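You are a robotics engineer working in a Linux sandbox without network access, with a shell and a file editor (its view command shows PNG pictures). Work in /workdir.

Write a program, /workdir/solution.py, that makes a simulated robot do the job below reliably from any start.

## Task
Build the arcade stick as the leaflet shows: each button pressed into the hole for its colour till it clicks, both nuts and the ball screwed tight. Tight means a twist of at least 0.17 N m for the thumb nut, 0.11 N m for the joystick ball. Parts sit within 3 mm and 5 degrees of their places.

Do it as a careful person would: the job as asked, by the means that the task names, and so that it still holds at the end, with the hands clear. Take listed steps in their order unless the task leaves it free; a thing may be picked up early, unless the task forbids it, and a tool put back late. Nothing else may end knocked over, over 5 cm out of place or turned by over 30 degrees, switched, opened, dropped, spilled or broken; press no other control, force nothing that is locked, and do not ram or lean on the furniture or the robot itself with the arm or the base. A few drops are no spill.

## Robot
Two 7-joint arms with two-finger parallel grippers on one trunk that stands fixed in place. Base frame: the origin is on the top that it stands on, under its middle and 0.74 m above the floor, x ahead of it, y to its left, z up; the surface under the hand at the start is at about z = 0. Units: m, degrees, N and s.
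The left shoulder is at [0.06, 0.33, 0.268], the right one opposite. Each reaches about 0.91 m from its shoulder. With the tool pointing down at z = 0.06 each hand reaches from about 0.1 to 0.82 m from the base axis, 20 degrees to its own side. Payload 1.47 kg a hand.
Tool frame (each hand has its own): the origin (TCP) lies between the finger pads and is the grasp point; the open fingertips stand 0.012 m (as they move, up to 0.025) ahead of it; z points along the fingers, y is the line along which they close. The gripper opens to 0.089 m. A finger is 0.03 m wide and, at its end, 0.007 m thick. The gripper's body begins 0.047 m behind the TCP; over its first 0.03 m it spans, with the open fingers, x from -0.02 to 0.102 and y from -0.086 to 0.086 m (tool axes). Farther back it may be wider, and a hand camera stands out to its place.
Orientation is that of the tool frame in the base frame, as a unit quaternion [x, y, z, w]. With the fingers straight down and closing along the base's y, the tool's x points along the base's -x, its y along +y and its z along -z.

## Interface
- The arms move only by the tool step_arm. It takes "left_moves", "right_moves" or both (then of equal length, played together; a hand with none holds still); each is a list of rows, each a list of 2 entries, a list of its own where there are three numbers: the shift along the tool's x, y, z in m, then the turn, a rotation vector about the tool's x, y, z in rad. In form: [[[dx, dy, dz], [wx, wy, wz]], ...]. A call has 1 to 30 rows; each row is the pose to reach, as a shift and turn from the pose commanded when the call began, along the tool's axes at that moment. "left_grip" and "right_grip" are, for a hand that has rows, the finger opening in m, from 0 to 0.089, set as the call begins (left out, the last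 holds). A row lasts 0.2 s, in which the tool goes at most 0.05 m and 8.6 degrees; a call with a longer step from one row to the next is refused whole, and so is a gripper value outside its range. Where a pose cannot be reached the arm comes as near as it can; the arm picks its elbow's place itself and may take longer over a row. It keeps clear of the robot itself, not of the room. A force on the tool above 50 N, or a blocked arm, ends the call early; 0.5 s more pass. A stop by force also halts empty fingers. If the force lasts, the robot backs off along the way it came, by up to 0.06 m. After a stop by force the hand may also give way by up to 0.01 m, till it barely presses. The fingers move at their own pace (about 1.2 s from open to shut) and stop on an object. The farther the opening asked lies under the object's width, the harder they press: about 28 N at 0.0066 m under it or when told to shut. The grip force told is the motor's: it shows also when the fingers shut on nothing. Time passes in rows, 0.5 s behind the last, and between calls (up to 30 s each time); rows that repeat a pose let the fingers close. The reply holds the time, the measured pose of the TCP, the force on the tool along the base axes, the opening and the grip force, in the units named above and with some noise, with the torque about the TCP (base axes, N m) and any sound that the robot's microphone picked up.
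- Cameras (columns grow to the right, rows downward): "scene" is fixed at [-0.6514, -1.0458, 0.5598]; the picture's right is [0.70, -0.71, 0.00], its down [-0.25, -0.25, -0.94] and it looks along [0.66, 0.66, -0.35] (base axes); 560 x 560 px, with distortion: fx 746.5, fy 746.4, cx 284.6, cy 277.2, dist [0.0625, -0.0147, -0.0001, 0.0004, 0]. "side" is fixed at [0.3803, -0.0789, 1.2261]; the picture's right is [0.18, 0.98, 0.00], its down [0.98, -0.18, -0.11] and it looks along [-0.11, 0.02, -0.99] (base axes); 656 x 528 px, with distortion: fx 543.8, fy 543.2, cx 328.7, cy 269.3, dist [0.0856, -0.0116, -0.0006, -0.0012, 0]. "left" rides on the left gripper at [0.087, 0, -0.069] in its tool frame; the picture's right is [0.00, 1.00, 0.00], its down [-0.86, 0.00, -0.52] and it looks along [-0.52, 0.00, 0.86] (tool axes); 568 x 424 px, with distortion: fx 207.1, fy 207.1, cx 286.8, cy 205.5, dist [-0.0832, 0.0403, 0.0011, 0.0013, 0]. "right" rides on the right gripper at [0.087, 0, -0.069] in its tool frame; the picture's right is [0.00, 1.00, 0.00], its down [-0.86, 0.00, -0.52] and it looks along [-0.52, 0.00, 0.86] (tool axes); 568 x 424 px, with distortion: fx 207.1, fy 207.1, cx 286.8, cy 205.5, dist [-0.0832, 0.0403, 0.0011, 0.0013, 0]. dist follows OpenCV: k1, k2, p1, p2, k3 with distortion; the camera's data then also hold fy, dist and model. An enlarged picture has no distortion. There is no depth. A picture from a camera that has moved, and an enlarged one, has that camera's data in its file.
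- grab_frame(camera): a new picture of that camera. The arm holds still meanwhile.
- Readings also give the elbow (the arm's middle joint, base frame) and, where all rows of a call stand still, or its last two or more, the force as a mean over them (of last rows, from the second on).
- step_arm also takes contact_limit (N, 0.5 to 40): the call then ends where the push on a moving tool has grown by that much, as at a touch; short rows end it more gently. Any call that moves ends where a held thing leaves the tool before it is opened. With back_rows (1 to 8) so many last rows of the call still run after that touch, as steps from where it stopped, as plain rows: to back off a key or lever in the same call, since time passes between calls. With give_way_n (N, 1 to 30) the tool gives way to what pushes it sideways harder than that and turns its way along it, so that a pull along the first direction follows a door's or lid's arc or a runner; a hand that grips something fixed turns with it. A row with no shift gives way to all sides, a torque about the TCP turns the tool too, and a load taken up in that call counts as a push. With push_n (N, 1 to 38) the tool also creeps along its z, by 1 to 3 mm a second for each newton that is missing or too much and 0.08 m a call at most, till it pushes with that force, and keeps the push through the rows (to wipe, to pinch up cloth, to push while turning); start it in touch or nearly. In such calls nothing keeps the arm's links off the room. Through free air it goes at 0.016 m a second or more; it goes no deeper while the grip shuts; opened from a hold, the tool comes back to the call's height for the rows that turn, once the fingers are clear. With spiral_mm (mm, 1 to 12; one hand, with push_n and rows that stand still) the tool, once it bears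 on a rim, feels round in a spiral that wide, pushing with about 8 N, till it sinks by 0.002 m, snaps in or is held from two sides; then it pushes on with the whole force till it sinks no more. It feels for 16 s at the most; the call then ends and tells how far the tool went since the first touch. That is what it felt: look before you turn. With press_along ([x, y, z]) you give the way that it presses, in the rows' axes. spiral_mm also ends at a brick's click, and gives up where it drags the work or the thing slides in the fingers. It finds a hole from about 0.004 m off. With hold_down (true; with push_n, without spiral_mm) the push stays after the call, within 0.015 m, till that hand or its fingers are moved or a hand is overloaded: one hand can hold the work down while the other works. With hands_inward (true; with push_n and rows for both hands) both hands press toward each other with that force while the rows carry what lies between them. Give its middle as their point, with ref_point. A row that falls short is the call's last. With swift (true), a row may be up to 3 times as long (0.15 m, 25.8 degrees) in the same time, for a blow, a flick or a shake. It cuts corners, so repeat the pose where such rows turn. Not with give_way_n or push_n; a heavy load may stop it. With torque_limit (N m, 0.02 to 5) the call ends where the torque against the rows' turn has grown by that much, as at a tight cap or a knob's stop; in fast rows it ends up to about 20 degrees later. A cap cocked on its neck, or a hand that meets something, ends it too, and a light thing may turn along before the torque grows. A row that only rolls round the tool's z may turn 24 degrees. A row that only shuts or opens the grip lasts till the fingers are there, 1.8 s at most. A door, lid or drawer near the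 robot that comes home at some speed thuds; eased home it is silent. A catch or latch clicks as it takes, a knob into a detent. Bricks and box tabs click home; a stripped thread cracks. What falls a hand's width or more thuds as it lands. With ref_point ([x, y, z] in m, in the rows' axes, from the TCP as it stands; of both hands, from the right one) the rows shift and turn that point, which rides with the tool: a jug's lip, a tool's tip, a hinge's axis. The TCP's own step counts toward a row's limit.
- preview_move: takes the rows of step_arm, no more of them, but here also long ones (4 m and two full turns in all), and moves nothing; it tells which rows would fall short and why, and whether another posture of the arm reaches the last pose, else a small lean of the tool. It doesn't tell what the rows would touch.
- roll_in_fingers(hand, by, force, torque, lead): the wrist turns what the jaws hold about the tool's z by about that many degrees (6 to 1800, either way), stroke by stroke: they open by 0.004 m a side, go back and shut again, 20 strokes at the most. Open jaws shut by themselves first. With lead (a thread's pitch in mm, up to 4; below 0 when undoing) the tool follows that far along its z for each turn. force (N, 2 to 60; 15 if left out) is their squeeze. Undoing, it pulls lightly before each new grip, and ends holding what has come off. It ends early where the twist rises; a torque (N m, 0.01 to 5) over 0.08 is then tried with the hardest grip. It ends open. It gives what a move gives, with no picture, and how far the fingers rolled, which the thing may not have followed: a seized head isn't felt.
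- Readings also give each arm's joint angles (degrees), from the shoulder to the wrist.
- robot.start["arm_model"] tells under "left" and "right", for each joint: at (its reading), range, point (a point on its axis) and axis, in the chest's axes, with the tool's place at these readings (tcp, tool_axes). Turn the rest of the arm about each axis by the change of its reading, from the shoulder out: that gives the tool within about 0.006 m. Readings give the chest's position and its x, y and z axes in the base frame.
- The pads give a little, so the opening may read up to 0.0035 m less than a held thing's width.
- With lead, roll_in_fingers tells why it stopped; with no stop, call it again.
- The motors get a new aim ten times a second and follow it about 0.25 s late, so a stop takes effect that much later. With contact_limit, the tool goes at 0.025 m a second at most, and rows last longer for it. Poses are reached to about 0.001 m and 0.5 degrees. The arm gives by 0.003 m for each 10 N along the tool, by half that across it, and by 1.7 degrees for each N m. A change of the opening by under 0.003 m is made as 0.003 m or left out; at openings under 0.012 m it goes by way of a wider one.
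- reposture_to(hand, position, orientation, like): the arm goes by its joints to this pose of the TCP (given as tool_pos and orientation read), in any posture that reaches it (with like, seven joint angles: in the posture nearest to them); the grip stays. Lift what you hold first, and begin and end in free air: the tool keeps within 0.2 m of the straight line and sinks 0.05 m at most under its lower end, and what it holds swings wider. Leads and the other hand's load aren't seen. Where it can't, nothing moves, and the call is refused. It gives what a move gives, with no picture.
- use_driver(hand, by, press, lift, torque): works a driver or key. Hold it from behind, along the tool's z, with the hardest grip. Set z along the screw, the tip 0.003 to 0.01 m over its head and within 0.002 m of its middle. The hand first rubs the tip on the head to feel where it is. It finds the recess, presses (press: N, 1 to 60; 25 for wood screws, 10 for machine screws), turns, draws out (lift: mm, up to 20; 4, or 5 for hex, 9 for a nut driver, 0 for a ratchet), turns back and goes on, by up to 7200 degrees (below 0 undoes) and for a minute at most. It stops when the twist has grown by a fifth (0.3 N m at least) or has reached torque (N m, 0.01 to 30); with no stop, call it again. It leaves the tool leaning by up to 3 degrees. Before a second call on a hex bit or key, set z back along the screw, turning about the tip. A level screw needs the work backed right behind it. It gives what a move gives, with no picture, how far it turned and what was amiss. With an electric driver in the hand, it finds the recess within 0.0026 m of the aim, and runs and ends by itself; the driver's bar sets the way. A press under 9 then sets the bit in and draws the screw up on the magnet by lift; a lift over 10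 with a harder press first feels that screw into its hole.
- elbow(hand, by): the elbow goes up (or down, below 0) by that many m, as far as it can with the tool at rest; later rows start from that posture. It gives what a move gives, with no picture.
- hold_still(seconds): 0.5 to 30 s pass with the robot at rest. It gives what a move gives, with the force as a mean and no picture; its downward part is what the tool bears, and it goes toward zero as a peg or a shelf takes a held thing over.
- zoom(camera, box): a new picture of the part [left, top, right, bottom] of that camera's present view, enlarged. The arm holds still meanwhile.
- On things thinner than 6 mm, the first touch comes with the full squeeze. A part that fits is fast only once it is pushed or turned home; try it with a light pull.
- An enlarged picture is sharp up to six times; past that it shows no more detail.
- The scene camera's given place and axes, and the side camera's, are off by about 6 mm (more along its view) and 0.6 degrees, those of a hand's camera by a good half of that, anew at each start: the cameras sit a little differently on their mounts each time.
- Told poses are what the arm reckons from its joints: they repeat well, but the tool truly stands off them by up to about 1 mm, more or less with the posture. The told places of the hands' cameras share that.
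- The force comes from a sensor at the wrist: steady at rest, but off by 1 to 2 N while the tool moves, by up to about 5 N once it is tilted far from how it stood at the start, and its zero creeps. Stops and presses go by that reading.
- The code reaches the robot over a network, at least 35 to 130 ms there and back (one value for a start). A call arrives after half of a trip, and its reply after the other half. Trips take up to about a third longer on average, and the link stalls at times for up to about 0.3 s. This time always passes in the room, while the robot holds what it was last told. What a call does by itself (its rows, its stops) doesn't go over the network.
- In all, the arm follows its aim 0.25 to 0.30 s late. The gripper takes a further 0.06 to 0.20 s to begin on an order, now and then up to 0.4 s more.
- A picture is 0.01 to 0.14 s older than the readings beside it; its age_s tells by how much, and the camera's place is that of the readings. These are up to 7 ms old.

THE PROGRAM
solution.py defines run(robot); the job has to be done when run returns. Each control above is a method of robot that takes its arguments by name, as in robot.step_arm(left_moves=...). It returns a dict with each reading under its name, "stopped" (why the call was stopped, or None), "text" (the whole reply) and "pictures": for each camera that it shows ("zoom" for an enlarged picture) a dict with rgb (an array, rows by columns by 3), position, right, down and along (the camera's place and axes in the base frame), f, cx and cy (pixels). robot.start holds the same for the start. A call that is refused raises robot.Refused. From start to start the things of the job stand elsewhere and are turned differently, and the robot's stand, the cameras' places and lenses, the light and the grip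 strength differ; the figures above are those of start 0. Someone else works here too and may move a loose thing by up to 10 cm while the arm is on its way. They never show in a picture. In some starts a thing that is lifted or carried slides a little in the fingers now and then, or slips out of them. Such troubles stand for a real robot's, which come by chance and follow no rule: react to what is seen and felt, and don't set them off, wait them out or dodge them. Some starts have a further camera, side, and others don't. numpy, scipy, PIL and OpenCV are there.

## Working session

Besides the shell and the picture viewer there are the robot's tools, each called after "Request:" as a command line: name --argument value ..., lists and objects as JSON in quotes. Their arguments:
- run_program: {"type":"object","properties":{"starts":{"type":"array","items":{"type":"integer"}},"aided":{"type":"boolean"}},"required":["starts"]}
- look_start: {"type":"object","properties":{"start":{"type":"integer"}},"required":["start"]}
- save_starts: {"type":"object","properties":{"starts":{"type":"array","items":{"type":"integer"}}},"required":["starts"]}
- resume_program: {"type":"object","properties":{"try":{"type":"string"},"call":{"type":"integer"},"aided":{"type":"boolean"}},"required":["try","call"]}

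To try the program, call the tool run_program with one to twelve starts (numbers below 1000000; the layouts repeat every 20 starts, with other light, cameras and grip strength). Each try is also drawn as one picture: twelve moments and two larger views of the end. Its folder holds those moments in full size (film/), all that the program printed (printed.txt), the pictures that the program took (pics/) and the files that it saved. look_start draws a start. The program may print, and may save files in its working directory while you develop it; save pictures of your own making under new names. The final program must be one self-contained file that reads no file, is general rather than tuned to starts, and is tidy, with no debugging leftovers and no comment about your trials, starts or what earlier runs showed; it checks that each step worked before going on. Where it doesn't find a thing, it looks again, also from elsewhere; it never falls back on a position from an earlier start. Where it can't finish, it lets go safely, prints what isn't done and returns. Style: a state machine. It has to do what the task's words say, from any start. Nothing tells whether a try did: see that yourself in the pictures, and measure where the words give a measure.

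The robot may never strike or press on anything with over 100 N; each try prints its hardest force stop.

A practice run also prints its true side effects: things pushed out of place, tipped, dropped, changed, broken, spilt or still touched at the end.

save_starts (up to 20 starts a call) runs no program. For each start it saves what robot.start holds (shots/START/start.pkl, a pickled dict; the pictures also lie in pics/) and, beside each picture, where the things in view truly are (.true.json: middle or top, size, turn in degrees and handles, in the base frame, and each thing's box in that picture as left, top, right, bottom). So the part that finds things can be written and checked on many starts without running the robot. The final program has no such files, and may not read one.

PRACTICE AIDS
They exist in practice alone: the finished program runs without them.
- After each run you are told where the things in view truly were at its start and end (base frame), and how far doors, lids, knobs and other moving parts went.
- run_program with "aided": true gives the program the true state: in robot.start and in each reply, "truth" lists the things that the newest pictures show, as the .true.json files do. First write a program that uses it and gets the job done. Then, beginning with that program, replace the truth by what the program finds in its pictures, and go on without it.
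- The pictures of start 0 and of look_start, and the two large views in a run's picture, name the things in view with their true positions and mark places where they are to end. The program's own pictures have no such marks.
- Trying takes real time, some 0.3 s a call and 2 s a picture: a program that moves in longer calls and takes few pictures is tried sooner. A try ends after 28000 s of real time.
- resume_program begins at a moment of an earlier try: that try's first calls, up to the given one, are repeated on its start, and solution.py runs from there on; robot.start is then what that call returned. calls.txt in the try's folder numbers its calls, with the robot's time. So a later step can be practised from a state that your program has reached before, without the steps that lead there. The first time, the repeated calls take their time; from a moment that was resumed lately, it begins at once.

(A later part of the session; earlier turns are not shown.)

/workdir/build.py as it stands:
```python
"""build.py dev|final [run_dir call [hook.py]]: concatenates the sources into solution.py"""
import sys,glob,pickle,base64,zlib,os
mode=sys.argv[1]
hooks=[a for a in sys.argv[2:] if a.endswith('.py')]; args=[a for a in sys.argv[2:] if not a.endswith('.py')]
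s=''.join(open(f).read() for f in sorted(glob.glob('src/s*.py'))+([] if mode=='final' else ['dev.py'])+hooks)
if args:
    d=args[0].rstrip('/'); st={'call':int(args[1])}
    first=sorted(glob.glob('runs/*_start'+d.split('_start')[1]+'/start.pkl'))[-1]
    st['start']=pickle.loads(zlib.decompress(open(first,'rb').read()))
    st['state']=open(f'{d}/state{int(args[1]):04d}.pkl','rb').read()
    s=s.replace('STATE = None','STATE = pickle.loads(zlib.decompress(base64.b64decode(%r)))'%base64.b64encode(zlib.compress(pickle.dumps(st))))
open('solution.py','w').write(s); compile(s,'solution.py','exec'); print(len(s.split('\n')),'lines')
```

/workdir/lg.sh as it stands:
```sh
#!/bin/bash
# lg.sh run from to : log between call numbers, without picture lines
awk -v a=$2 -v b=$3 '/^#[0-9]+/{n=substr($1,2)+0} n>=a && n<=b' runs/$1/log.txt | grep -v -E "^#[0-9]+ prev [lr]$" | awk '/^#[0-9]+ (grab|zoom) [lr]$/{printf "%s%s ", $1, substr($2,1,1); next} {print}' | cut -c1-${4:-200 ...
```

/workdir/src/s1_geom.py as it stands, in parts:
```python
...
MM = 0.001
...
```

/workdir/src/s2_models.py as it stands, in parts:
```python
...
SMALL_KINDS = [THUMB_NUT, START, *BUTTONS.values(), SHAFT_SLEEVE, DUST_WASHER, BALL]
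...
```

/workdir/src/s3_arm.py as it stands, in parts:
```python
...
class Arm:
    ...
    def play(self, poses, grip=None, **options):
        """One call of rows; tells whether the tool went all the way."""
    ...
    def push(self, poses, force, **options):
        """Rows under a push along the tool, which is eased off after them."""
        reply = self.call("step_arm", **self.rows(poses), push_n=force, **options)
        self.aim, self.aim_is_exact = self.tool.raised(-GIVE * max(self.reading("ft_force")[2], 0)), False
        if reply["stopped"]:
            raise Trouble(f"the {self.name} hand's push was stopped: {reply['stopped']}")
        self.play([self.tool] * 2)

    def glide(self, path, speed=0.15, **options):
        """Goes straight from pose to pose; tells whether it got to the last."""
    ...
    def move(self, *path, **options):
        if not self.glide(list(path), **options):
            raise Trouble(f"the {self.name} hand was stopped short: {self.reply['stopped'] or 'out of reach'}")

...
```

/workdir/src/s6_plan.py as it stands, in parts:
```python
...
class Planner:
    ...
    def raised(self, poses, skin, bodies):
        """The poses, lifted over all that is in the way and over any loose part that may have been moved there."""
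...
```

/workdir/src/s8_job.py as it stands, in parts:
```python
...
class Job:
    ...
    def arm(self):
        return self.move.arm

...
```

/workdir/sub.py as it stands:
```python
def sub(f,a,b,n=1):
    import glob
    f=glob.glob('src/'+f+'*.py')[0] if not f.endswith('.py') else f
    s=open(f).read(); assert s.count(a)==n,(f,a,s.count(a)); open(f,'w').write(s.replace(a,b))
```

```bash
cd /workdir; cat src/s1_geom.py; ./lg.sh 025_start40 0 312 150 | cut -c1-150 | head -190
```

```text
"""Builds the arcade stick that the leaflet shows, with two arms and their hand cameras."""
from dataclasses import dataclass, replace
from enum import Enum, auto

import cv2
import numpy as np
from scipy.spatial.transform import Rotation

MM = 0.001
UP = np.array([0.0, 0.0, 1.0])


# ---------------------------------------------------------------- geometry

def rotation(vector):
    return cv2.Rodrigues(np.array(vector, float))[0]


def rotation_vector(matrix):
    return Rotation.from_matrix(matrix).as_rotvec()


def about_z(degrees):
    return rotation([0, 0, np.radians(degrees)])


def wrap(degrees, period=360.0):
    return (degrees + period / 2) % period - period / 2


def heading(vector):
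    return np.degrees(np.arctan2(vector[1], vector[0]))


def unit(vector):
    return vector / np.maximum(np.linalg.norm(vector, axis=-1, keepdims=True), 1e-12)


def gap(a, b):
    """Distance between two points as seen from above."""
    return float(np.hypot(a[0] - b[0], a[1] - b[1]))


class Pose:
    """A place p and a rotation R; pose @ pose composes, pose(points) maps points."""

    def __init__(self, p=(0, 0, 0), R=None):
        self.p = np.array(p, float)
        self.R = np.eye(3) if R is None else np.array(R, float)

    def __matmul__(self, other):
        return Pose(self(other.p), self.R @ other.R)

    def __call__(self, points):
        return np.asarray(points, float) @ self.R.T + self.p

    def inverse(self):
        return Pose(-self.R.T @ self.p, self.R.T)

    def nudged(self, twist):
        """Shifted and turned along its own axes."""
        return self @ Pose(twist[:3], rotation(twist[3:]))

    def shifted(self, shift):
        return Pose(self.p + shift, self.R)

    def raised(self, height):
        return self.shifted(UP * height)

    @property
    def yaw(self):
        return heading(self.R[:, 0])

    @property
    def tilt(self):
        return np.degrees(np.arccos(np.clip(self.R[2, 2], -1, 1)))


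def flat(x, y, z=0.0, yaw=0.0):
    return Pose([x, y, z], about_z(yaw))


# ---------------------------------------------------------------- solids and their outlines

@dataclass
class Edges:
    """Points on the outline of a model, with tangents and directions that lead out of it."""
    points: np.ndarray
    tangents: np.ndarray
    outward: np.ndarray
    contrast: object = None
    valid: np.ndarray = None

    def where(self, keep):
        self.valid = keep if self.valid is None else self.valid & keep
        return self

    def shown_by(self, contrast):
        self.contrast = contrast
        return self


class Prism:
    """An upright solid, or hole, between the heights z0 and z1."""
    z0 = z1 = 0.0

    def rim(self):
        raise NotImplementedError

    def beside(self, points):
        """How far the points lie outside it as seen from above."""
        raise NotImplementedError

    def span(self, start, direction):
        raise NotImplementedError

    def limbs(self, eye):
        """The points of its rim that the eye sees farthest to the right and to the left."""
        raise NotImplementedError

    def hit(self, start, direction, near=-np.inf, far=np.inf):
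        """Whether the lines start + t * direction meet it for t between near and far."""
        direction = np.where(np.abs(direction) < 1e-9, 1e-9, direction)
        a, b = (self.z0 - start[..., 2]) / direction[..., 2], (self.z1 - start[..., 2]) / direction[..., 2]
        enter, leave = self.span(start, direction)
        enter = np.maximum(np.maximum(enter, np.minimum(a, b)), near)
        return enter < np.minimum(np.minimum(leave, np.maximum(a, b)), far)

    def ring(self, z, hole=False):
        xy, normal = self.rim()
        points = np.column_stack([xy, np.broadcast_to(z, len(xy))])
        outward = np.column_stack([normal, np.zeros(len(xy))]) * (-1 if hole else 1)
        return Edges(points, np.cross(UP, outward), outward)

    def outline(self, eye, hole=False):
        """Its silhouette from an eye above: the foot of walls that face the eye, else their top."""
        xy, normal = self.rim()
        facing = np.sum(normal * (eye[:2] - xy), axis=1) * (-1 if hole else 1) > 0
        edges = self.ring(np.where(facing, self.z0, self.z1), hole)
        if hole:
            ray = eye - edges.points
            for z in (self.z0, self.z1):
                crossing = edges.points + ray * ((z - edges.points[:, 2]) / ray[:, 2])[:, None]
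                edges.where(self.covers(crossing, 0.01 * MM))
        return edges

    def ends(self, eye):
        """What its two rims add to its silhouette, from an eye anywhere."""
        xy, normal = self.rim()
        facing = np.sum(normal * (eye[:2] - xy), axis=1) > 0
        return [self.ring(self.z0).where(facing != (eye[2] < self.z0)), self.ring(self.z1).where(facing != (eye[2] > self.z1))]

    def distance(self, points):
        """Roughly how far the points are from it; negative inside."""
        return np.maximum(self.beside(points), np.maximum(points[..., 2] - self.z1, self.z0 - points[..., 2]))

    def covers(self, points, margin=0.0):
        return self.beside(points) < margin

    def skin(self):
        """Points on its rims and on the wall between them."""
        return np.concatenate([self.ring(z).points for z in np.linspace(self.z0, self.z1, 2 + int((self.z1 - self.z0) / 0.015))])

    def flanks(self, eye):
        """The two upright sides of its silhouette."""
        count = int(np.clip((self.z1 - self.z0) / (2 * MM), 1, 10))
        xy = np.repeat(self.limbs(eye), count, axis=0)
        points = np.column_stack([xy, np.tile(self.z0 + (self.z1 - self.z0) * (np.arange(count) + 0.5) / count, 2)])
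        outward = unit(np.cross(points - eye, UP)) * np.repeat([1, -1], count)[:, None]
        return Edges(points, np.tile(UP, (2 * count, 1)), outward).where(np.full(2 * count, ~self.covers(eye, 3 * MM)))


class Box(Prism):
    def __init__(self, x, y, length, width, z0, z1, count=12):
        self.centre, self.half = np.array([x, y]), np.array([length, width]) / 2
        self.z0, self.z1, self.count = z0, z1, count

    def beside(self, points):
        return (np.abs(points[..., :2] - self.centre) - self.half).max(axis=-1)

    def rim(self):
        counts = self.count if isinstance(self.count, tuple) else (self.count, self.count)
        xy, normal = [], []
        for side in np.array([[0, 1], [0, -1], [1, 0], [-1, 0]], float):
            n = counts[0 if side[0] == 0 else 1]
            along = ((np.arange(n) + 0.5) / n * 2 - 1) * 0.94
            xy.append(self.centre + (side + np.outer(along, side[::-1])) * self.half)
            normal.append(np.tile(side, (n, 1)))
        return np.concatenate(xy), np.concatenate(normal)

    def span(self, start, direction):
        a = (self.centre - self.half - start[..., :2]) / direction[..., :2]
        b = (self.centre + self.half - start[..., :2]) / direction[..., :2]
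        return np.minimum(a, b).max(axis=-1), np.maximum(a, b).min(axis=-1)

    def limbs(self, eye):
        corners = self.centre + self.half * np.array([[1, 1], [1, -1], [-1, 1], [-1, -1]])
        bearing = wrap(heading((corners - eye[:2]).T) - heading(self.centre - eye[:2]))
        return corners[[np.argmin(bearing), np.argmax(bearing)]]


class Cylinder(Prism):
    def __init__(self, x, y, diameter, z0, z1, count=32):
        self.centre, self.radius = np.array([x, y]), diameter / 2
        self.z0, self.z1, self.count = z0, z1, count

    def beside(self, points):
        return np.linalg.norm(points[..., :2] - self.centre, axis=-1) - self.radius

    def rim(self):
        angle = (np.arange(self.count) + 0.5) * 2 * np.pi / self.count
        normal = np.column_stack([np.cos(angle), np.sin(angle)])
        return self.centre + self.radius * normal, normal

    def span(self, start, direction):
        offset, d = start[..., :2] - self.centre, direction[..., :2]
        a = np.sum(d * d, axis=-1)
        middle = -np.sum(offset * d, axis=-1) / a
        square = middle ** 2 - (np.sum(offset * offset, axis=-1) - self.radius ** 2) / a
        half = np.sqrt(np.abs(square)) * np.sign(square)
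        return middle - half, middle + half

    def limbs(self, eye):
        to_eye = eye[:2] - self.centre
        angle = np.arctan2(*to_eye[::-1]) + np.array([1, -1]) * np.arccos(min(1, self.radius / np.linalg.norm(to_eye)))
        return self.centre + self.radius * np.column_stack([np.cos(angle), np.sin(angle)])


def hidden(points, eye, solids):
    result = np.zeros(points.shape[:-1], bool)
    for solid in solids:
        result |= solid.hit(points, eye - points, 1e-3, 1.0)
    return result


def behind(points, eye, bodies):
    """Which points are hidden by the bodies, each a pose and the solids that stand at it."""
    result = np.zeros(points.shape[:-1], bool)
    for pose, solids in bodies:
        into = pose.inverse()
        result |= hidden(into(points), into(eye), solids)
    return result


def silhouette(solids, eye, contrast):
    """The joint outline of solids that share an axis."""
    groups = []
    for solid in solids:
        for edges in solid.ends(eye) + [solid.flanks(eye)]:
            for other in solids:
                if other is not solid:
                    for lead in (0.0, 0.5 * MM):
                        beside = edges.points + edges.outward * lead
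                        edges.where(~other.hit(beside, eye - beside))
            groups.append(edges.shown_by(contrast))
    return groups


# ---------------------------------------------------------------- the gripper and its camera

OPEN = 0.089
FINGER_WIDTH = 32 * MM
FINGER_THICKNESS = 7 * MM
CAMERA_IN_TOOL = Pose([0.087, 0, -0.069], np.array([[0, 1, 0], [-0.8565, 0, -0.5161], [-0.5161, 0, 0.8565]]).T)


def fingertips(opening):
    """How far the fingertips stand ahead of the TCP: they swing on links 55 mm long."""
    return np.sqrt(0.055 ** 2 - (opening / 2 - 0.009) ** 2) - 0.030


def gripper_solids(opening):
    """What may hide things from the hand's own camera, in the tool frame."""
    tip = fingertips(opening)
    solids = [Box(0, 0, 0.078, 0.112, -0.2, -0.041)]
    for side in (1, -1):
        solids.append(Box(0, side * (opening / 2 + 4.7 * MM), FINGER_WIDTH + 3 * MM, 9 * MM, -0.05, tip + 1.2 * MM))
        solids.append(Box(0, side * (opening / 2 + 9 * MM), 20 * MM, 14 * MM, -0.05, tip - 5 * MM))
        solids.append(Box(0, side * (opening / 2 + 22 * MM), 30 * MM, 48 * MM, -0.08, tip - 35 * MM))
    return solids


def gripper_skin(opening):
    """Points on the fingers, their links, the body, the camera and the wrist, in the tool frame."""
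    tip = fingertips(opening)
    solids = [Box(0, 0, 0.078, 0.112, -0.12, -0.047, (4, 5)), Box(0.081, 0, 0.042, 0.096, -0.08, -0.047, (3, 7)),
              Box(0.05, 0, 0.07, 0.04, -0.055, -0.047, (5, 2)), Cylinder(0, 0, 0.1, -0.2, -0.13, 10)]
    for side in (1, -1):
        solids.append(Box(0, side * (opening / 2 + 3.5 * MM), 31 * MM, 7 * MM, tip - 38 * MM, tip, (6, 2)))
        solids.append(Box(0, side * (opening / 2 + 11 * MM), 18 * MM, 8 * MM, tip - 38 * MM, tip - 12 * MM, (3, 1)))
        solids.append(Box(0, side * (opening / 2 + 22 * MM), 28 * MM, 44 * MM, tip - 50 * MM, tip - 38 * MM, (3, 4)))
    return np.concatenate([solid.skin() for solid in solids])


class View:
    """One picture of a hand camera. mount is the camera's measured offset from its told pose."""

    def __init__(self, picture, opening, mount=np.zeros(6), gains=np.ones(3)):
        self.raw = np.asarray(picture["rgb"], np.float32)
        self.rgb = self.raw * np.float32(gains)
        self.size = np.array(self.raw.shape[1::-1])
        axes = np.array([picture["right"], picture["down"], picture["along"]], float).T
        self.told = Pose(picture["position"], Rotation.from_matrix(axes).as_matrix())
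        self.pose = self.told.nudged(mount)
        self.tool = self.told @ CAMERA_IN_TOOL.inverse()
        self.focal = np.array([picture["f"], picture.get("fy", picture["f"])], float)
        self.centre = np.array([picture["cx"], picture["cy"]], float)
        self.dist = np.array(picture.get("dist", np.zeros(5)), float)
        self.opening = opening

    def pixels(self, local):
        """Pixels of points that are given in the camera's frame."""
        depth = np.maximum(local[..., 2], 1e-4)
        x, y = local[..., 0] / depth, local[..., 1] / depth
        if self.dist.any():
            k1, k2, p1, p2, k3 = self.dist
            r2 = np.minimum(x * x + y * y, 6.0)
            k = 1 + r2 * (k1 + r2 * (k2 + r2 * k3))
            x, y = (x * k + 2 * p1 * x * y + p2 * (r2 + 2 * x * x), y * k + p1 * (r2 + 2 * y * y) + 2 * p2 * x * y)
        return np.stack([x, y], axis=-1) * self.focal + self.centre

    def project(self, points):
        return self.pixels(self.pose.inverse()(points))

    def on_plane(self, pixels, z):
        """Where the rays through these pixels meet the level plane at height z."""
        pixels = np.asarray(pixels, float)
        xy = (pixels.reshape(-1, 1, 2) - self.centre) / self.focal
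        if self.dist.any():
            xy = cv2.undistortPoints(xy, np.eye(3), self.dist)
        rays = np.column_stack([xy[:, 0], np.ones(len(xy))]) @ self.pose.R.T
        points = self.pose.p + rays * ((z - self.pose.p[2]) / np.minimum(rays[:, 2], -1e-3))[:, None]
        return points.reshape(pixels.shape[:-1] + (3,))

    def sees(self, points, margin=2.0):
        """Whether points lie within the picture and clear of the gripper."""
        pixels = self.project(points)
        inside = np.all((pixels > margin) & (pixels < self.size - 1 - margin), axis=-1)
        return inside & ~behind(points, self.pose.p, [(self.tool, gripper_solids(self.opening))])

    def colours(self, pixels):
        pixels = np.asarray(pixels, np.float32)
        grid = pixels.reshape(len(pixels), -1, 2)
        found = cv2.remap(self.rgb, grid[..., 0], grid[..., 1], cv2.INTER_LINEAR, borderMode=cv2.BORDER_REPLICATE)
        return found.reshape(pixels.shape[:-1] + (3,))


# ---------------------------------------------------------------- fitting a model to pictures

@dataclass
class Match:
    """Model points of one view and the picture edges that they belong to."""
    view: View
    points: np.ndarray
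    pixels: np.ndarray
    normals: np.ndarray
    scale: np.ndarray
    found: np.ndarray
    index: np.ndarray

    def errors(self, camera_from_model):
        now = self.view.pixels(camera_from_model(self.points))
        return np.sum((now - self.pixels) * self.normals, axis=1)


def match_edges(view, pose, groups, reach, blockers=()):
    """Looks across each outline point, up to reach metres either way, for the edge in the picture."""
    parts, first = [], 0
    for edges in groups:
        points = pose(edges.points)
        keep = view.sees(points) & ~behind(points, view.pose.p, blockers) & (True if edges.valid is None else edges.valid)
        index = np.flatnonzero(keep)
        first += len(points)
        if not len(index):
< truncated lines 375-434 >
...ts outline lies on the edges in the views; support is the share that does.

    Given a first guess of mount, the offset of the camera on its mount, that is fitted too."""
    calibrate = mount is not None
    sigma = np.concatenate([sigma, freedom((6, 6, 6), (0.7, 0.7, 0.7)) * calibrate])
    x = np.concatenate([np.zeros(6), mount if calibrate else np.zeros(6)])
    reaches = [reach * 0.6 ** k for k in range(12) if reach * 0.6 ** k > 0.7 * MM] + [0.7 * MM] * 2

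    def cameras(x):
        return [view.told.nudged(x[6:]) if calibrate else view.pose for view in views]

    def errors(x, found_only=True):
        pose = guess.nudged(x[:6])
        each = [m.errors(camera.inverse() @ pose) for m, camera in zip(matches, cameras(x))]
        return np.concatenate([e[m.found] if found_only else np.where(m.found, e, np.inf) for e, m in zip(each, matches)])

    for reach in reaches:
        pose = guess.nudged(x[:6])
        for view, camera in zip(views, cameras(x)):
            view.pose = camera
        matches = [match_edges(view, pose, model(pose.inverse()(view.pose.p)), reach, blockers) for view in views]
        if sum(m.found.sum() for m in matches) < 8:
            return Fit(guess, 0.0, 0)
        scale = np.concatenate([m.scale[m.found] for m in matches])
        x = solve(errors, x, sigma, np.maximum(0.4 * reach * scale, 0.7))
    scale = np.concatenate([m.scale for m in matches])
    close = np.abs(errors(x, False)) < np.maximum(0.35 * MM * scale, 1.0)
    return Fit(guess.nudged(x[:6]), float(close.mean()), int(close.sum()), x[6:])
== THREAD after #190 foot [-0.8  0.1  5.5]
#191 214s step r push_n=4 p 361.0,72.1,84.6 q 57,17,-4,120,2,42,77 F -3,1,2 w 24.4/28 
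#192 215s step r  p 361.0,72.1,84.6 q 57,17,-4,120,2,42,77 F -3,1,2 w 24.4/27 
#193 216s step r lim=4 p 361.9,71.6,84.5 q 57,18,-4,120,2,42,77 F 1,0,-0 w 24.4/28 stopped in row 2 (right hand): TOUCH
#194 217s step r lim=4 p 360.9,72.0,84.5 q 57,17,-4,120,2,42,76 F -2,1,0 w 24.4/28 stopped in row 2 (right hand): TOUCH
== TIGHTEN after #194 foot [-0.8 -3.3  5. ]
#195 218s step r grip=0.0345 p 361.4,71.4,84.5 q 57,17,-4,120,2,42,76 F 0,0,0 w 34.3/0 
#196 221s step r  p 361.4,71.5,84.7 q 33,19,21,120,-10,43,-75 F -0,-0,-0 w 34.3/0 
#197z >>  fit centre_on thumb nut [362.4  72.5  55.8] yaw -45.3 tilt 0.0 moved [ 0.1 -0.2 -0. ] sup 1.00 n 66
#198 222s step r lim=6 p 363.1,71.5,84.7 q 33,19,21,120,-10,43,-75 F 0,-0,0 w 34.3/0 
#199 230s roll r by=160 torque=0.25 lead=1 p 359.5,72.6,86.1 q 50,17,4,120,-2,42,80 F -0,-0,0 w 37.6/0 fingers rolled: 160.0 strokes: 2
#200 233s step r  p 359.0,72.8,85.8 q 26,19,29,120,-14,43,-72 F 0,-0,0 w 37.6/0 
#201 241s roll r by=160 torque=0.25 lead=1 p 363.3,72.0,85.4 q 48,18,5,120,-2,43,80 F 0,-0,0 w 35.2/0 fingers rolled: 160.0 strokes: 2
#202 244s step r  p 362.4,72.0,85.3 q 24,20,30,120,-15,44,-71 F -0,-0,0 w 35.2/0 
#203 252s roll r by=160 torque=0.25 lead=1 p 360.2,72.3,85.6 q 47,17,7,120,-3,42,81 F -0,-0,0 w 37.9/0 fingers rolled: 160.0 strokes: 2
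#204 255s step r  p 360.3,72.4,85.6 q 23,20,31,120,-15,44,-71 F -0,-0,0 w 37.9/0 
#205z >>  fit centre_on thumb nut [362.1  72.6  54.6] yaw -45.3 tilt 0.0 moved [ 1.   1.5 -1.5] sup 1.00 n 66
#206 256s step r lim=6 p 362.0,73.0,84.1 q 23,21,31,119,-16,44,-70 F -0,-0,0 w 37.9/0 
#207 264s roll r by=160 torque=0.25 lead=1 p 360.9,71.5,84.1 q 46,18,8,120,-3,42,81 F -0,-0,0 w 35.2/0 fingers rolled: 160.0 strokes: 2
#208 267s step r  p 360.8,71.5,84.1 q 22,21,32,120,-16,44,-70 F 0,-0,0 w 35.2/0 
#209 276s roll r by=160 torque=0.25 lead=1 p 360.9,71.8,83.7 q 45,18,8,120,-4,42,81 F -0,-0,0 w 37.9/0 fingers rolled: 160.0 strokes: 2
#210 278s step r  p 360.6,71.6,83.7 q 22,21,33,120,-16,44,-70 F -0,-0,0 w 37.9/0 
#211 287s roll r by=160 torque=0.25 lead=1 p 361.5,71.8,83.2 q 45,18,9,120,-4,42,81 F 0,-0,0 w 36.4/0 fingers rolled: 160.0 strokes: 2
#212 290s step r  p 361.1,71.5,83.2 q 21,21,34,120,-17,44,-70 F 0,0,0 w 36.4/0 
#213z >>  fit centre_on thumb nut [362.4  72.5  53.2] yaw -45.3 tilt 0.0 moved [ 0.   1.6 -0.6] sup 0.98 n 65
#214 290s step r lim=6 p 362.2,72.7,82.3 q 21,21,33,119,-17,44,-70 F -0,-0,0 w 36.4/0 
#215 299s roll r by=160 torque=0.25 lead=1 p 361.2,72.4,82.2 q 44,18,9,120,-4,42,81 F 0,-0,0 w 37.9/0 fingers rolled: 160.0 strokes: 2
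#216 302s step r  p 360.8,72.1,82.2 q 21,21,34,120,-17,44,-69 F 0,-0,0 w 37.9/0 
#217 310s roll r by=160 torque=0.25 lead=1 p 361.5,71.8,81.8 q 44,18,9,120,-4,42,82 F -0,0,0 w 36.4/0 fingers rolled: 160.0 strokes: 2
#218 313s step r  p 361.4,71.8,82.0 q 21,21,34,119,-18,44,-69 F -0,-0,0 w 36.4/0 
#219 321s roll r by=160 torque=0.25 lead=1 p 360.7,72.4,81.6 q 44,18,10,120,-4,42,81 F -0,-0,0 w 37.9/0 fingers rolled: 160.0 strokes: 2
#220 324s step r  p 360.9,72.6,81.4 q 20,22,34,119,-18,44,-69 F -0,-0,0 w 37.9/0 
#221z >>  fit centre_on thumb nut [362.4  72.4  51.9] yaw -45.3 tilt 0.0 moved [ 1.   1.1 -0.1] sup 1.00 n 66
#222 325s step r lim=6 p 362.6,72.4,81.5 q 20,22,34,119,-18,44,-69 F -0,-0,0 w 37.9/0 
#223 333s roll r by=160 torque=0.25 lead=1 p 360.2,72.3,80.6 q 44,18,10,120,-4,42,82 F 0,-0,0 w 36.4/0 fingers rolled: 160.0 strokes: 2
#224 336s step r  p 360.0,72.5,81.0 q 20,21,35,120,-18,43,-68 F -0,0,0 w 36.4/0 
#225 344s roll r by=160 torque=0.25 lead=1 p 361.8,71.5,80.5 q 44,18,10,120,-5,42,82 F -0,-0,0 w 37.9/0 fingers rolled: 160.0 strokes: 2
#226 347s step r  p 361.9,71.2,80.0 q 20,22,35,120,-18,43,-69 F -0,-0,0 w 37.9/0 
#227 355s roll r by=160 torque=0.25 lead=1 p 360.0,72.7,80.6 q 44,18,10,120,-5,42,82 F -0,-0,0 w 36.4/0 fingers rolled: 160.0 strokes: 2
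#228 358s step r  p 359.5,72.9,80.2 q 20,22,35,120,-18,43,-69 F -0,0,0 w 36.4/0 
#229 359s elbo r by=0.15 p 359.6,72.9,80.4 q 37,19,17,120,-8,42,-76 F -0,0,0 w 36.4/0 right hand out of reach, approached as far as the arm can: row 1
#230z >>  fit centre_on thumb nut [362.1  72.7  50.9] yaw -45.3 tilt 0.0 moved [ 2.   1.6 -0.1] sup 1.00 n 66
#231 360s step r lim=6 p 361.3,72.5,80.5 q 37,19,17,120,-8,42,-76 F -0,-0,0 w 36.4/0 
#232 376s roll r by=160 torque=0.25 lead=1 p 361.0,72.1,80.1 q 46,18,8,121,-4,41,2 F -0,-0,0 w 37.6/0 fingers rolled: 112.0 strokes: 3 stopped: the tw
== CHECK after #232 foot [-1.2 -1.4  0.1]
#233 377s step r grip=0.0376 p 361.0,72.1,80.2 q 46,18,8,121,-4,41,2 F -0,-0,0 w 37.6/0 
#234 379s step r  p 360.8,72.5,125.2 q 45,13,9,119,-3,48,1 F -0,-0,0 w 37.6/0 
#235g #236z >>  fit measure_case panel [298.9 -52.2  49.2] yaw -90.4 tilt 0.0 moved [ 2.9 -1.6 -0.8] sup 0.70 n 94
>>  fit check thumb nut [361.8  71.5  50. ] yaw -45.4 tilt 0.0 moved [-1.5  1.5  0.8] sup 0.97 n 64
== CHOOSE after #236 
== APPROACH after #236 thumb nut right cost 0.9 seats True swing 0.0 from [ 377.  -319.9   -1.5] yaw -135.0 tilt 0.0 to [ 236.1 -173.8   49.2] yaw -60
#237 380s step r grip=0.045 p 360.9,72.5,125.0 q 45,13,9,119,-3,48,1 F -0,-0,0 w 45.6/0 
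#238 382s step r  p 311.5,5.6,200.0 q 44,-8,9,130,1,57,-2 F -0,-0,0 w 45.6/0 
#239 384s repo r  p 376.4,-321.2,199.5 q 2,-29,-1,149,-0,60,-44 F -0,-0,0 w 45.6/0 
#241 386s step r  p 377.4,-320.5,117.8 q 2,-20,-1,156,-0,43,-43 F 0,-0,0 w 45.6/0 
== LOCATE after #241 
#242z >>  fit locate thumb nut [ 377.3 -319.7   -1.1] yaw -135.0 tilt 0.0 moved [-0.4  0.   0.4] sup 1.00 n 66
#243 389s step r lim=8 p 377.0,-319.9,63.5 q 2,-10,-1,160,0,31,-43 F -0,-0,0 w 45.6/0 
#244z >>  fit locate thumb nut [ 377.7 -319.3    0.2] yaw -135.0 tilt 0.0 moved [-0.6  0.   1.3] sup 1.00 n 132
== PICK after #244 
#245 391s step r lim=6 p 377.3,-319.7,29.6 q 3,-3,-1,160,0,23,-43 F -0,-0,0 w 45.6/0 
#246 393s step r grip=0.0 p 377.3,-319.7,29.6 q 3,-3,-1,160,0,23,-43 F -0,-0,0 w 24.8/28 
#247 395s step r lim=12 p 377.8,-319.3,59.2 q 3,-9,-1,160,0,30,-43 F -0,-0,0 w 24.8/28 
#248z >>  fit measure_grip thumb nut [ 378.5 -319.7   29.7] yaw -135.2 tilt 0.2 moved [-0.1  0.8 -0.1] sup 0.97 n 59
>>  fit measure_grip thumb nut [ 378.2 -320.    29.4] yaw -135.2 tilt 0.3 moved [ 0.3  0.8 -0.4] sup 0.97 n 59
== CARRY after #248 
#250 399s step r  p 235.4,-174.6,118.8 q 37,-42,5,171,5,51,-82 F 0,-0,0 w 24.8/28 
== ALIGN after #250 
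#251 400s step r  p 235.5,-174.6,118.7 q 37,-42,5,171,5,51,-82 F 0,-0,-0 w 24.8/28 
#252g #253z >>  fit measure_grip thumb nut [ 236.8 -173.8   89.3] yaw -60.4 tilt 0.3 moved [0.3 0.7 0.1] sup 0.97 n 59
>>  fit measure_grip thumb nut [ 237.  -174.2   89. ] yaw -60.4 tilt 0.2 moved [ 0.7  0.7 -0.3] sup 0.97 n 59
>>  fit measure_case panel [300.4 -49.5  50.4] yaw -89.9 tilt 0.0 moved [-2.7  1.4  0.4] sup 0.93 n 295
#254 401s step r  p 237.1,-172.0,93.4 q 37,-36,6,172,5,44,-82 F 0,-0,-0 w 24.8/28 
#255g #256z >>  fit measure_grip thumb nut [ 238.3 -171.4   64.3] yaw -59.9 tilt 0.3 moved [ 0.  -0.1  0.2] sup 0.97 n 59
>>  fit measure_grip thumb nut [ 238.4 -171.8   64. ] yaw -59.9 tilt 0.3 moved [ 0.4 -0.1 -0. ] sup 0.97 n 59
>>  fit measure_case panel [300.  -49.6  50.4] yaw -90.0 tilt 0.0 moved [ 0.1 -0.3  0.4] sup 0.93 n 236
#257 403s step r  p 237.2,-171.9,91.3 q 37,-36,6,173,5,43,-82 F -0,-0,0 w 24.8/28 
== INSERT after #257 
#258 404s step r lim=5 p 237.3,-172.2,85.5 q 37,-34,6,173,5,41,-82 F 0,-0,1 w 24.8/28 stopped in row 1 (right hand): TOUCH
== THREAD after #258 foot [0.2 0.3 5.9]
#259 408s step r push_n=4 p 237.0,-172.1,85.0 q 11,-41,39,172,34,47,58 F 0,-0,1 w 24.8/28 
#260 409s step r  p 237.0,-172.1,85.0 q 11,-41,39,172,34,47,58 F 0,-0,0 w 24.8/28 
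#261 410s step r lim=4 p 236.2,-172.6,84.7 q 11,-41,39,172,34,47,58 F -2,-2,0 w 24.8/28 stopped in row 2 (right hand): TOUCH
#262 411s step r lim=4 p 236.2,-172.7,84.5 q 11,-41,39,172,34,47,58 F -1,-1,-1 w 24.8/28 stopped in row 2 (right hand): TOUCH
== TIGHTEN after #262 foot [ 0.3 -3.4  4.9]
#263 412s step r grip=0.0345 p 236.2,-172.7,84.4 q 11,-41,39,172,34,47,58 F 0,-0,0 w 34.8/0 
#264 415s step r  p 236.1,-172.5,84.7 q 39,-34,3,174,3,41,-80 F 0,-0,0 w 34.8/0 
#265z >>  fit centre_on thumb nut [ 237.6 -172.3   55.9] yaw -60.0 tilt 0.0 moved [0.4 0.  0.3] sup 1.00 n 66
#266 416s step r lim=6 p 237.7,-172.1,85.6 q 39,-34,3,173,3,41,-80 F -0,-0,0 w 34.8/0 
#267 425s roll r by=160 torque=0.25 lead=1 p 235.8,-172.2,85.6 q 14,-40,35,172,30,46,60 F -0,-0,0 w 35.2/0 fingers rolled: 160.0 strokes: 2
#268 427s step r  p 235.9,-172.1,85.3 q 42,-35,-1,174,-0,41,-78 F 0,-0,0 w 35.2/0 
#269 436s roll r by=160 torque=0.25 lead=1 p 236.7,-173.0,85.0 q 17,-38,32,172,28,45,62 F 0,-0,0 w 37.9/0 fingers rolled: 160.0 strokes: 2
#270 438s step r  p 236.6,-172.8,85.0 q 44,-35,-3,174,-3,41,-77 F 0,-0,0 w 37.9/0 
#271 447s roll r by=160 torque=0.25 lead=1 p 236.2,-172.6,84.5 q 17,-38,31,172,27,45,62 F 0,-0,0 w 36.4/0 fingers rolled: 160.0 strokes: 2
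#272 450s step r  p 236.3,-172.0,84.8 q 45,-34,-4,173,-3,41,-76 F -0,-0,0 w 36.4/0 
#273z >>  fit centre_on thumb nut [ 237.4 -172.1   54.3] yaw -60.0 tilt 0.0 moved [ 0.6  0.9 -1.1] sup 0.98 n 65
#274 451s step r lim=6 p 237.7,-171.8,83.8 q 44,-34,-4,173,-3,41,-76 F 0,-0,0 w 36.4/0 
#275 459s roll r by=160 torque=0.25 lead=1 p 236.1,-172.4,83.5 q 18,-38,31,173,27,44,63 F 0,-0,0 w 37.9/0 fingers rolled: 160.0 strokes: 2
#276 461s step r  p 235.4,-172.2,83.3 q 45,-34,-4,174,-4,41,-76 F 0,-0,0 w 37.9/0 
#277 470s roll r by=160 torque=0.25 lead=1 p 236.9,-173.0,83.4 q 18,-38,30,173,26,44,63 F 0,-0,0 w 36.4/0 fingers rolled: 160.0 strokes: 2
#278 472s step r  p 237.0,-172.9,83.0 q 45,-34,-5,174,-4,40,-76 F 0,-0,0 w 36.4/0 
#279 481s roll r by=160 torque=0.25 lead=1 p 236.3,-172.5,82.8 q 18,-37,30,173,26,44,64 F 0,-0,0 w 37.9/0 fingers rolled: 160.0 strokes: 2
#280 483s step r  p 236.3,-172.5,82.9 q 46,-34,-5,174,-4,41,-75 F 0,-0,0 w 37.9/0 
#281z >>  fit centre_on thumb nut [ 237.2 -172.    53.1] yaw -60.0 tilt 0.0 moved [ 0.1  1.1 -0.4] sup 1.00 n 66
#282 485s step r lim=6 p 236.6,-171.5,83.1 q 46,-34,-5,174,-4,40,-75 F 0,-0,0 w 37.9/0 
#283 493s roll r by=160 torque=0.25 lead=1 p 236.2,-172.5,82.6 q 19,-37,30,173,26,44,64 F -0,-0,0 w 36.4/0 fingers rolled: 160.0 strokes: 2
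#284 496s step r  p 236.0,-172.6,82.6 q 46,-34,-5,174,-4,40,-75 F -0,-0,0 w 36.4/0 
#285 504s roll r by=160 torque=0.25 lead=1 p 235.9,-172.4,82.1 q 19,-37,30,173,26,44,64 F -0,-0,0 w 37.9/0 fingers rolled: 160.0 strokes: 2
#286 507s step r  p 235.4,-172.5,81.9 q 46,-34,-5,174,-4,40,-75 F 0,-0,0 w 37.9/0 
#287 515s roll r by=160 torque=0.25 lead=1 p 235.7,-172.5,82.4 q 19,-37,30,173,26,44,64 F -0,-0,0 w 36.4/0 fingers rolled: 160.0 strokes: 2
#288 518s step r  p 235.5,-172.2,81.9 q 46,-34,-5,174,-5,40,-75 F -0,-0,0 w 36.4/0 
#289z >>  fit centre_on thumb nut [ 237.2 -171.9   51.7] yaw -60.0 tilt 0.0 moved [ 0.6  1.6 -0.8] sup 0.98 n 65
#290 519s step r lim=6 p 237.2,-172.0,81.0 q 46,-33,-6,174,-5,40,-75 F -0,-0,0 w 36.4/0 
#291 527s roll r by=160 torque=0.25 lead=1 p 235.4,-172.1,80.8 q 19,-37,30,173,26,43,64 F -0,-0,0 w 37.9/0 fingers rolled: 160.0 strokes: 2
#292 530s step r  p 235.8,-171.4,80.8 q 46,-34,-5,174,-5,40,-75 F -0,-0,0 w 37.9/0 
#293 538s roll r by=160 torque=0.25 lead=1 p 236.4,-172.8,80.1 q 19,-37,29,173,26,43,64 F 0,-0,0 w 36.4/0 fingers rolled: 160.0 strokes: 2
#294 541s step r  p 236.0,-173.0,79.8 q 46,-34,-6,174,-5,40,-76 F 0,-0,0 w 36.4/0 
#295 550s roll r by=160 torque=0.25 lead=1 p 235.5,-171.9,80.3 q 19,-37,29,173,26,43,64 F 0,-0,0 w 37.9/0 fingers rolled: 160.0 strokes: 2
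#296 552s step r  p 235.0,-171.8,80.1 q 46,-34,-5,174,-5,40,-75 F -0,-0,0 w 37.9/0 
#297z >>  fit centre_on thumb nut [ 237.2 -172.    50.5] yaw -60.0 tilt 0.0 moved [ 1.2  1.8 -0.2] sup 1.00 n 66
#298 553s step r lim=6 p 236.7,-171.5,80.2 q 46,-33,-6,174,-5,40,-75 F -0,-0,0 w 37.9/0 
#299 569s roll r by=160 torque=0.25 lead=1 p 236.2,-172.0,79.3 q 32,-33,13,173,11,40,-1 F -0,-0,0 w 36.4/0 fingers rolled: 126.0 strokes: 3 stopped: t
== CHECK after #299 foot [-0.5 -2.  -0.5]
#300 570s step r grip=0.0364 p 236.2,-172.0,79.3 q 32,-33,13,173,11,40,-1 F 0,-0,0 w 36.4/0 
#301 572s step r  p 235.7,-171.9,124.8 q 32,-42,12,170,10,53,-1 F 0,-0,0 w 36.4/0 
#302g #303z >>  fit measure_case panel [299.4 -50.7  50.2] yaw -90.3 tilt 0.0 moved [ 1.  -0.7  0.2] sup 0.92 n 235
>>  fit check thumb nut [ 236.3 -172.7   49.6] yaw -60.3 tilt 0.0 moved [ 0.1 -0.6 -0.5] sup 0.95 n 63
== CHOOSE after #303 
== APPROACH after #303 start button right cost 1.6 seats True swing 0.0 from [ 429.3 -107.9    0.2] yaw -75.0 tilt 0.0 to [351.5 -15.9  29.2] yaw 179.
#304 574s step r grip=0.045 p 235.7,-171.9,124.7 q 32,-42,12,170,10,53,-1 F 0,-0,0 w 45.1/0 
#305 576s step r  p 235.8,-172.4,199.7 q 31,-49,10,160,8,69,-1 F 0,-0,0 w 45.1/0 
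#306 578s repo r  p 419.7,-113.6,200.2 q 31,-8,0,130,0,57,-74 F 0,-0,0 w 45.1/0 
#308 580s step r  p 429.2,-108.4,140.4 q 31,-1,0,133,0,47,-74 F -0,-0,0 w 45.1/0 
== LOCATE after #308 
#309z >>  fit locate start button [ 429.7 -107.4   -0.1] yaw -75.0 tilt 0.0 moved [-0.4  0.5 -0.3] sup 0.79 n 55
#310 583s step r lim=8 p 429.4,-107.5,84.4 q 30,6,1,136,0,38,-74 F -0,-0,0 w 45.1/0 
#311z >>  fit locate start button [ 429.8 -107.3   -0.1] yaw -75.0 tilt 0.0 moved [0.  0.1 0. ] sup 0.77 n 112
== PICK after #311 
#312 585s step r lim=6 p 429.7,-107.5,49.8 q 30,11,1,137,-0,32,-74 F 0,-0,0 w 45.1/0 
```

```bash
cd /workdir; sed -n 320,330p runs/025_start40/calls.txt; ls runs/025_start40/state*; python3 - <<'E'
from sub import sub
sub('s3','''        self.play([self.tool] * 2)
''','''        self.play([self.tool] * 2)
        self.aim_is_exact = False
''')
sub('s3','GIVE = 0.3 * MM','GIVE = 0.38 * MM')
sub('s8','self.arm.push([self.arm.aim] * 8, force)','self.arm.push([self.arm.aim] * 8, force, give_way_n=3)')
sub('s8','self.arm.move(self.arm.aim.raised((45 if self.kind in SMALL_KINDS else 80) * MM), speed=0.1)','self.arm.glide([self.arm.aim.raised((45 if self.kind in SMALL_KINDS else 80) * MM)], speed=0.1)')
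E
python3 build.py dev runs/025_start40 325
```

```text
320 595.2 s zoom
321 596.8 s step_arm
322 596.8 s grab_frame
323 596.9 s zoom
324 598.2 s step_arm
325 600.0 s step_arm
326 602.1 s step_arm
327 603.1 s step_arm
328 605.2 s step_arm
329 606.2 s step_arm
330 608.3 s step_arm
runs/025_start40/state0190.pkl
runs/025_start40/state0194.pkl
runs/025_start40/state0236.pkl
runs/025_start40/state0244.pkl
runs/025_start40/state0250.pkl
runs/025_start40/state0257.pkl
runs/025_start40/state0258.pkl
runs/025_start40/state0262.pkl
runs/025_start40/state0303.pkl
runs/025_start40/state0311.pkl
runs/025_start40/state0317.pkl
runs/025_start40/state0324.pkl
runs/025_start40/state0325.pkl
runs/025_start40/state0335.pkl
runs/025_start40/state0339.pkl
2075 lines
```

Request:
resume_program --try "runs/025_start40" --call 325

```text
start 40: the program ran to its end; ended at 1160 s after 377 calls; force stops 0; side effects: none; picture: runs/026_start40/film.png
truly, at the start (base frame, m): circuit board middle [0.506, 0.297, 0.017], turned -131.0 degrees; joystick unit middle [0.477, -0.035, 0.039], turned -14.0 degrees; button panel middle [0.27, 0.296, 0.026], turned -108.0 degrees; shaft sleeve middle [0.459, -0.187, 0.023], turned -28.0 degrees; dust washer middle [0.454, -0.425, 0.019], turned -90.0 degrees; thumb nut middle [0.3, -0.307, 0.007], turned 4.0 degrees; thumb nut middle [0.377, -0.319, 0.007], turned -135.0 degrees; orange arcade button middle [0.351, -0.532, 0.015], turned -153.0 degrees; teal arcade button middle [0.132, 0.022, 0.015], turned -54.0 degrees; white arcade button middle [0.135, -0.065, 0.015], turned -141.0 degrees; purple arcade button middle [0.175, -0.239, 0.015], turned -50.0 degrees; teal arcade button middle [0.388, -0.26, 0.015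], turned 61.0 degrees; purple arcade button middle [0.151, -0.55, 0.015], turned 78.0 degrees; orange arcade button middle [0.623, -0.377, 0.015], turned -5.0 degrees; white arcade button middle [0.171, -0.451, 0.015], turned -15.0 degrees; start button middle [0.428, -0.108, 0.015], turned -42.0 degrees
truly, at the end (base frame, m): circuit board middle [0.294, -0.093, 0.018], turned -91.0 degrees; joystick unit middle [0.288, 0.032, 0.047], turned 90.0 degrees; button panel middle [0.295, -0.053, 0.048], turned -91.0 degrees; shaft sleeve middle [0.289, 0.032, 0.06], turned 17.0 degrees; dust washer middle [0.289, 0.032, 0.051], turned 44.0 degrees; thumb nut middle [0.231, -0.174, 0.057], turned -78.0 degrees; orange arcade button middle [0.301, -0.038, 0.046], turned -138.0 degrees; teal arcade button middle [0.261, -0.038, 0.046], turned -159.0 degrees; white arcade button middle [0.314, -0.115, 0.046], turned -97.0 degrees; purple arcade button middle [0.275, -0.076, 0.046], turned 38.0 degrees; teal arcade button middle [0.315, -0.077, 0.046], turned 90.0 degrees; purple arcade button middle [0.308, -0.152, 0.046], turned 153.0 degrees; orange arcade button middle [0.274, -0.114, 0.046], turned 174.0 degrees; white arcade button middle [0.268, -0.152, 0.046], turned 14.0 degrees; start button middle [0.348, -0.019, 0.046], turned -148.0 degrees; joystick ball middle [0.288, 0.032, 0.094], turned -79.0 degrees
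APPROACH: the right arm finds no way to its place
The arcade stick is built.
calls 702 time 1160s cpu 21s hues ['orange', 'teal', 'grey', 'purple', 'teal', 'purple', 'orange', 'grey']
```

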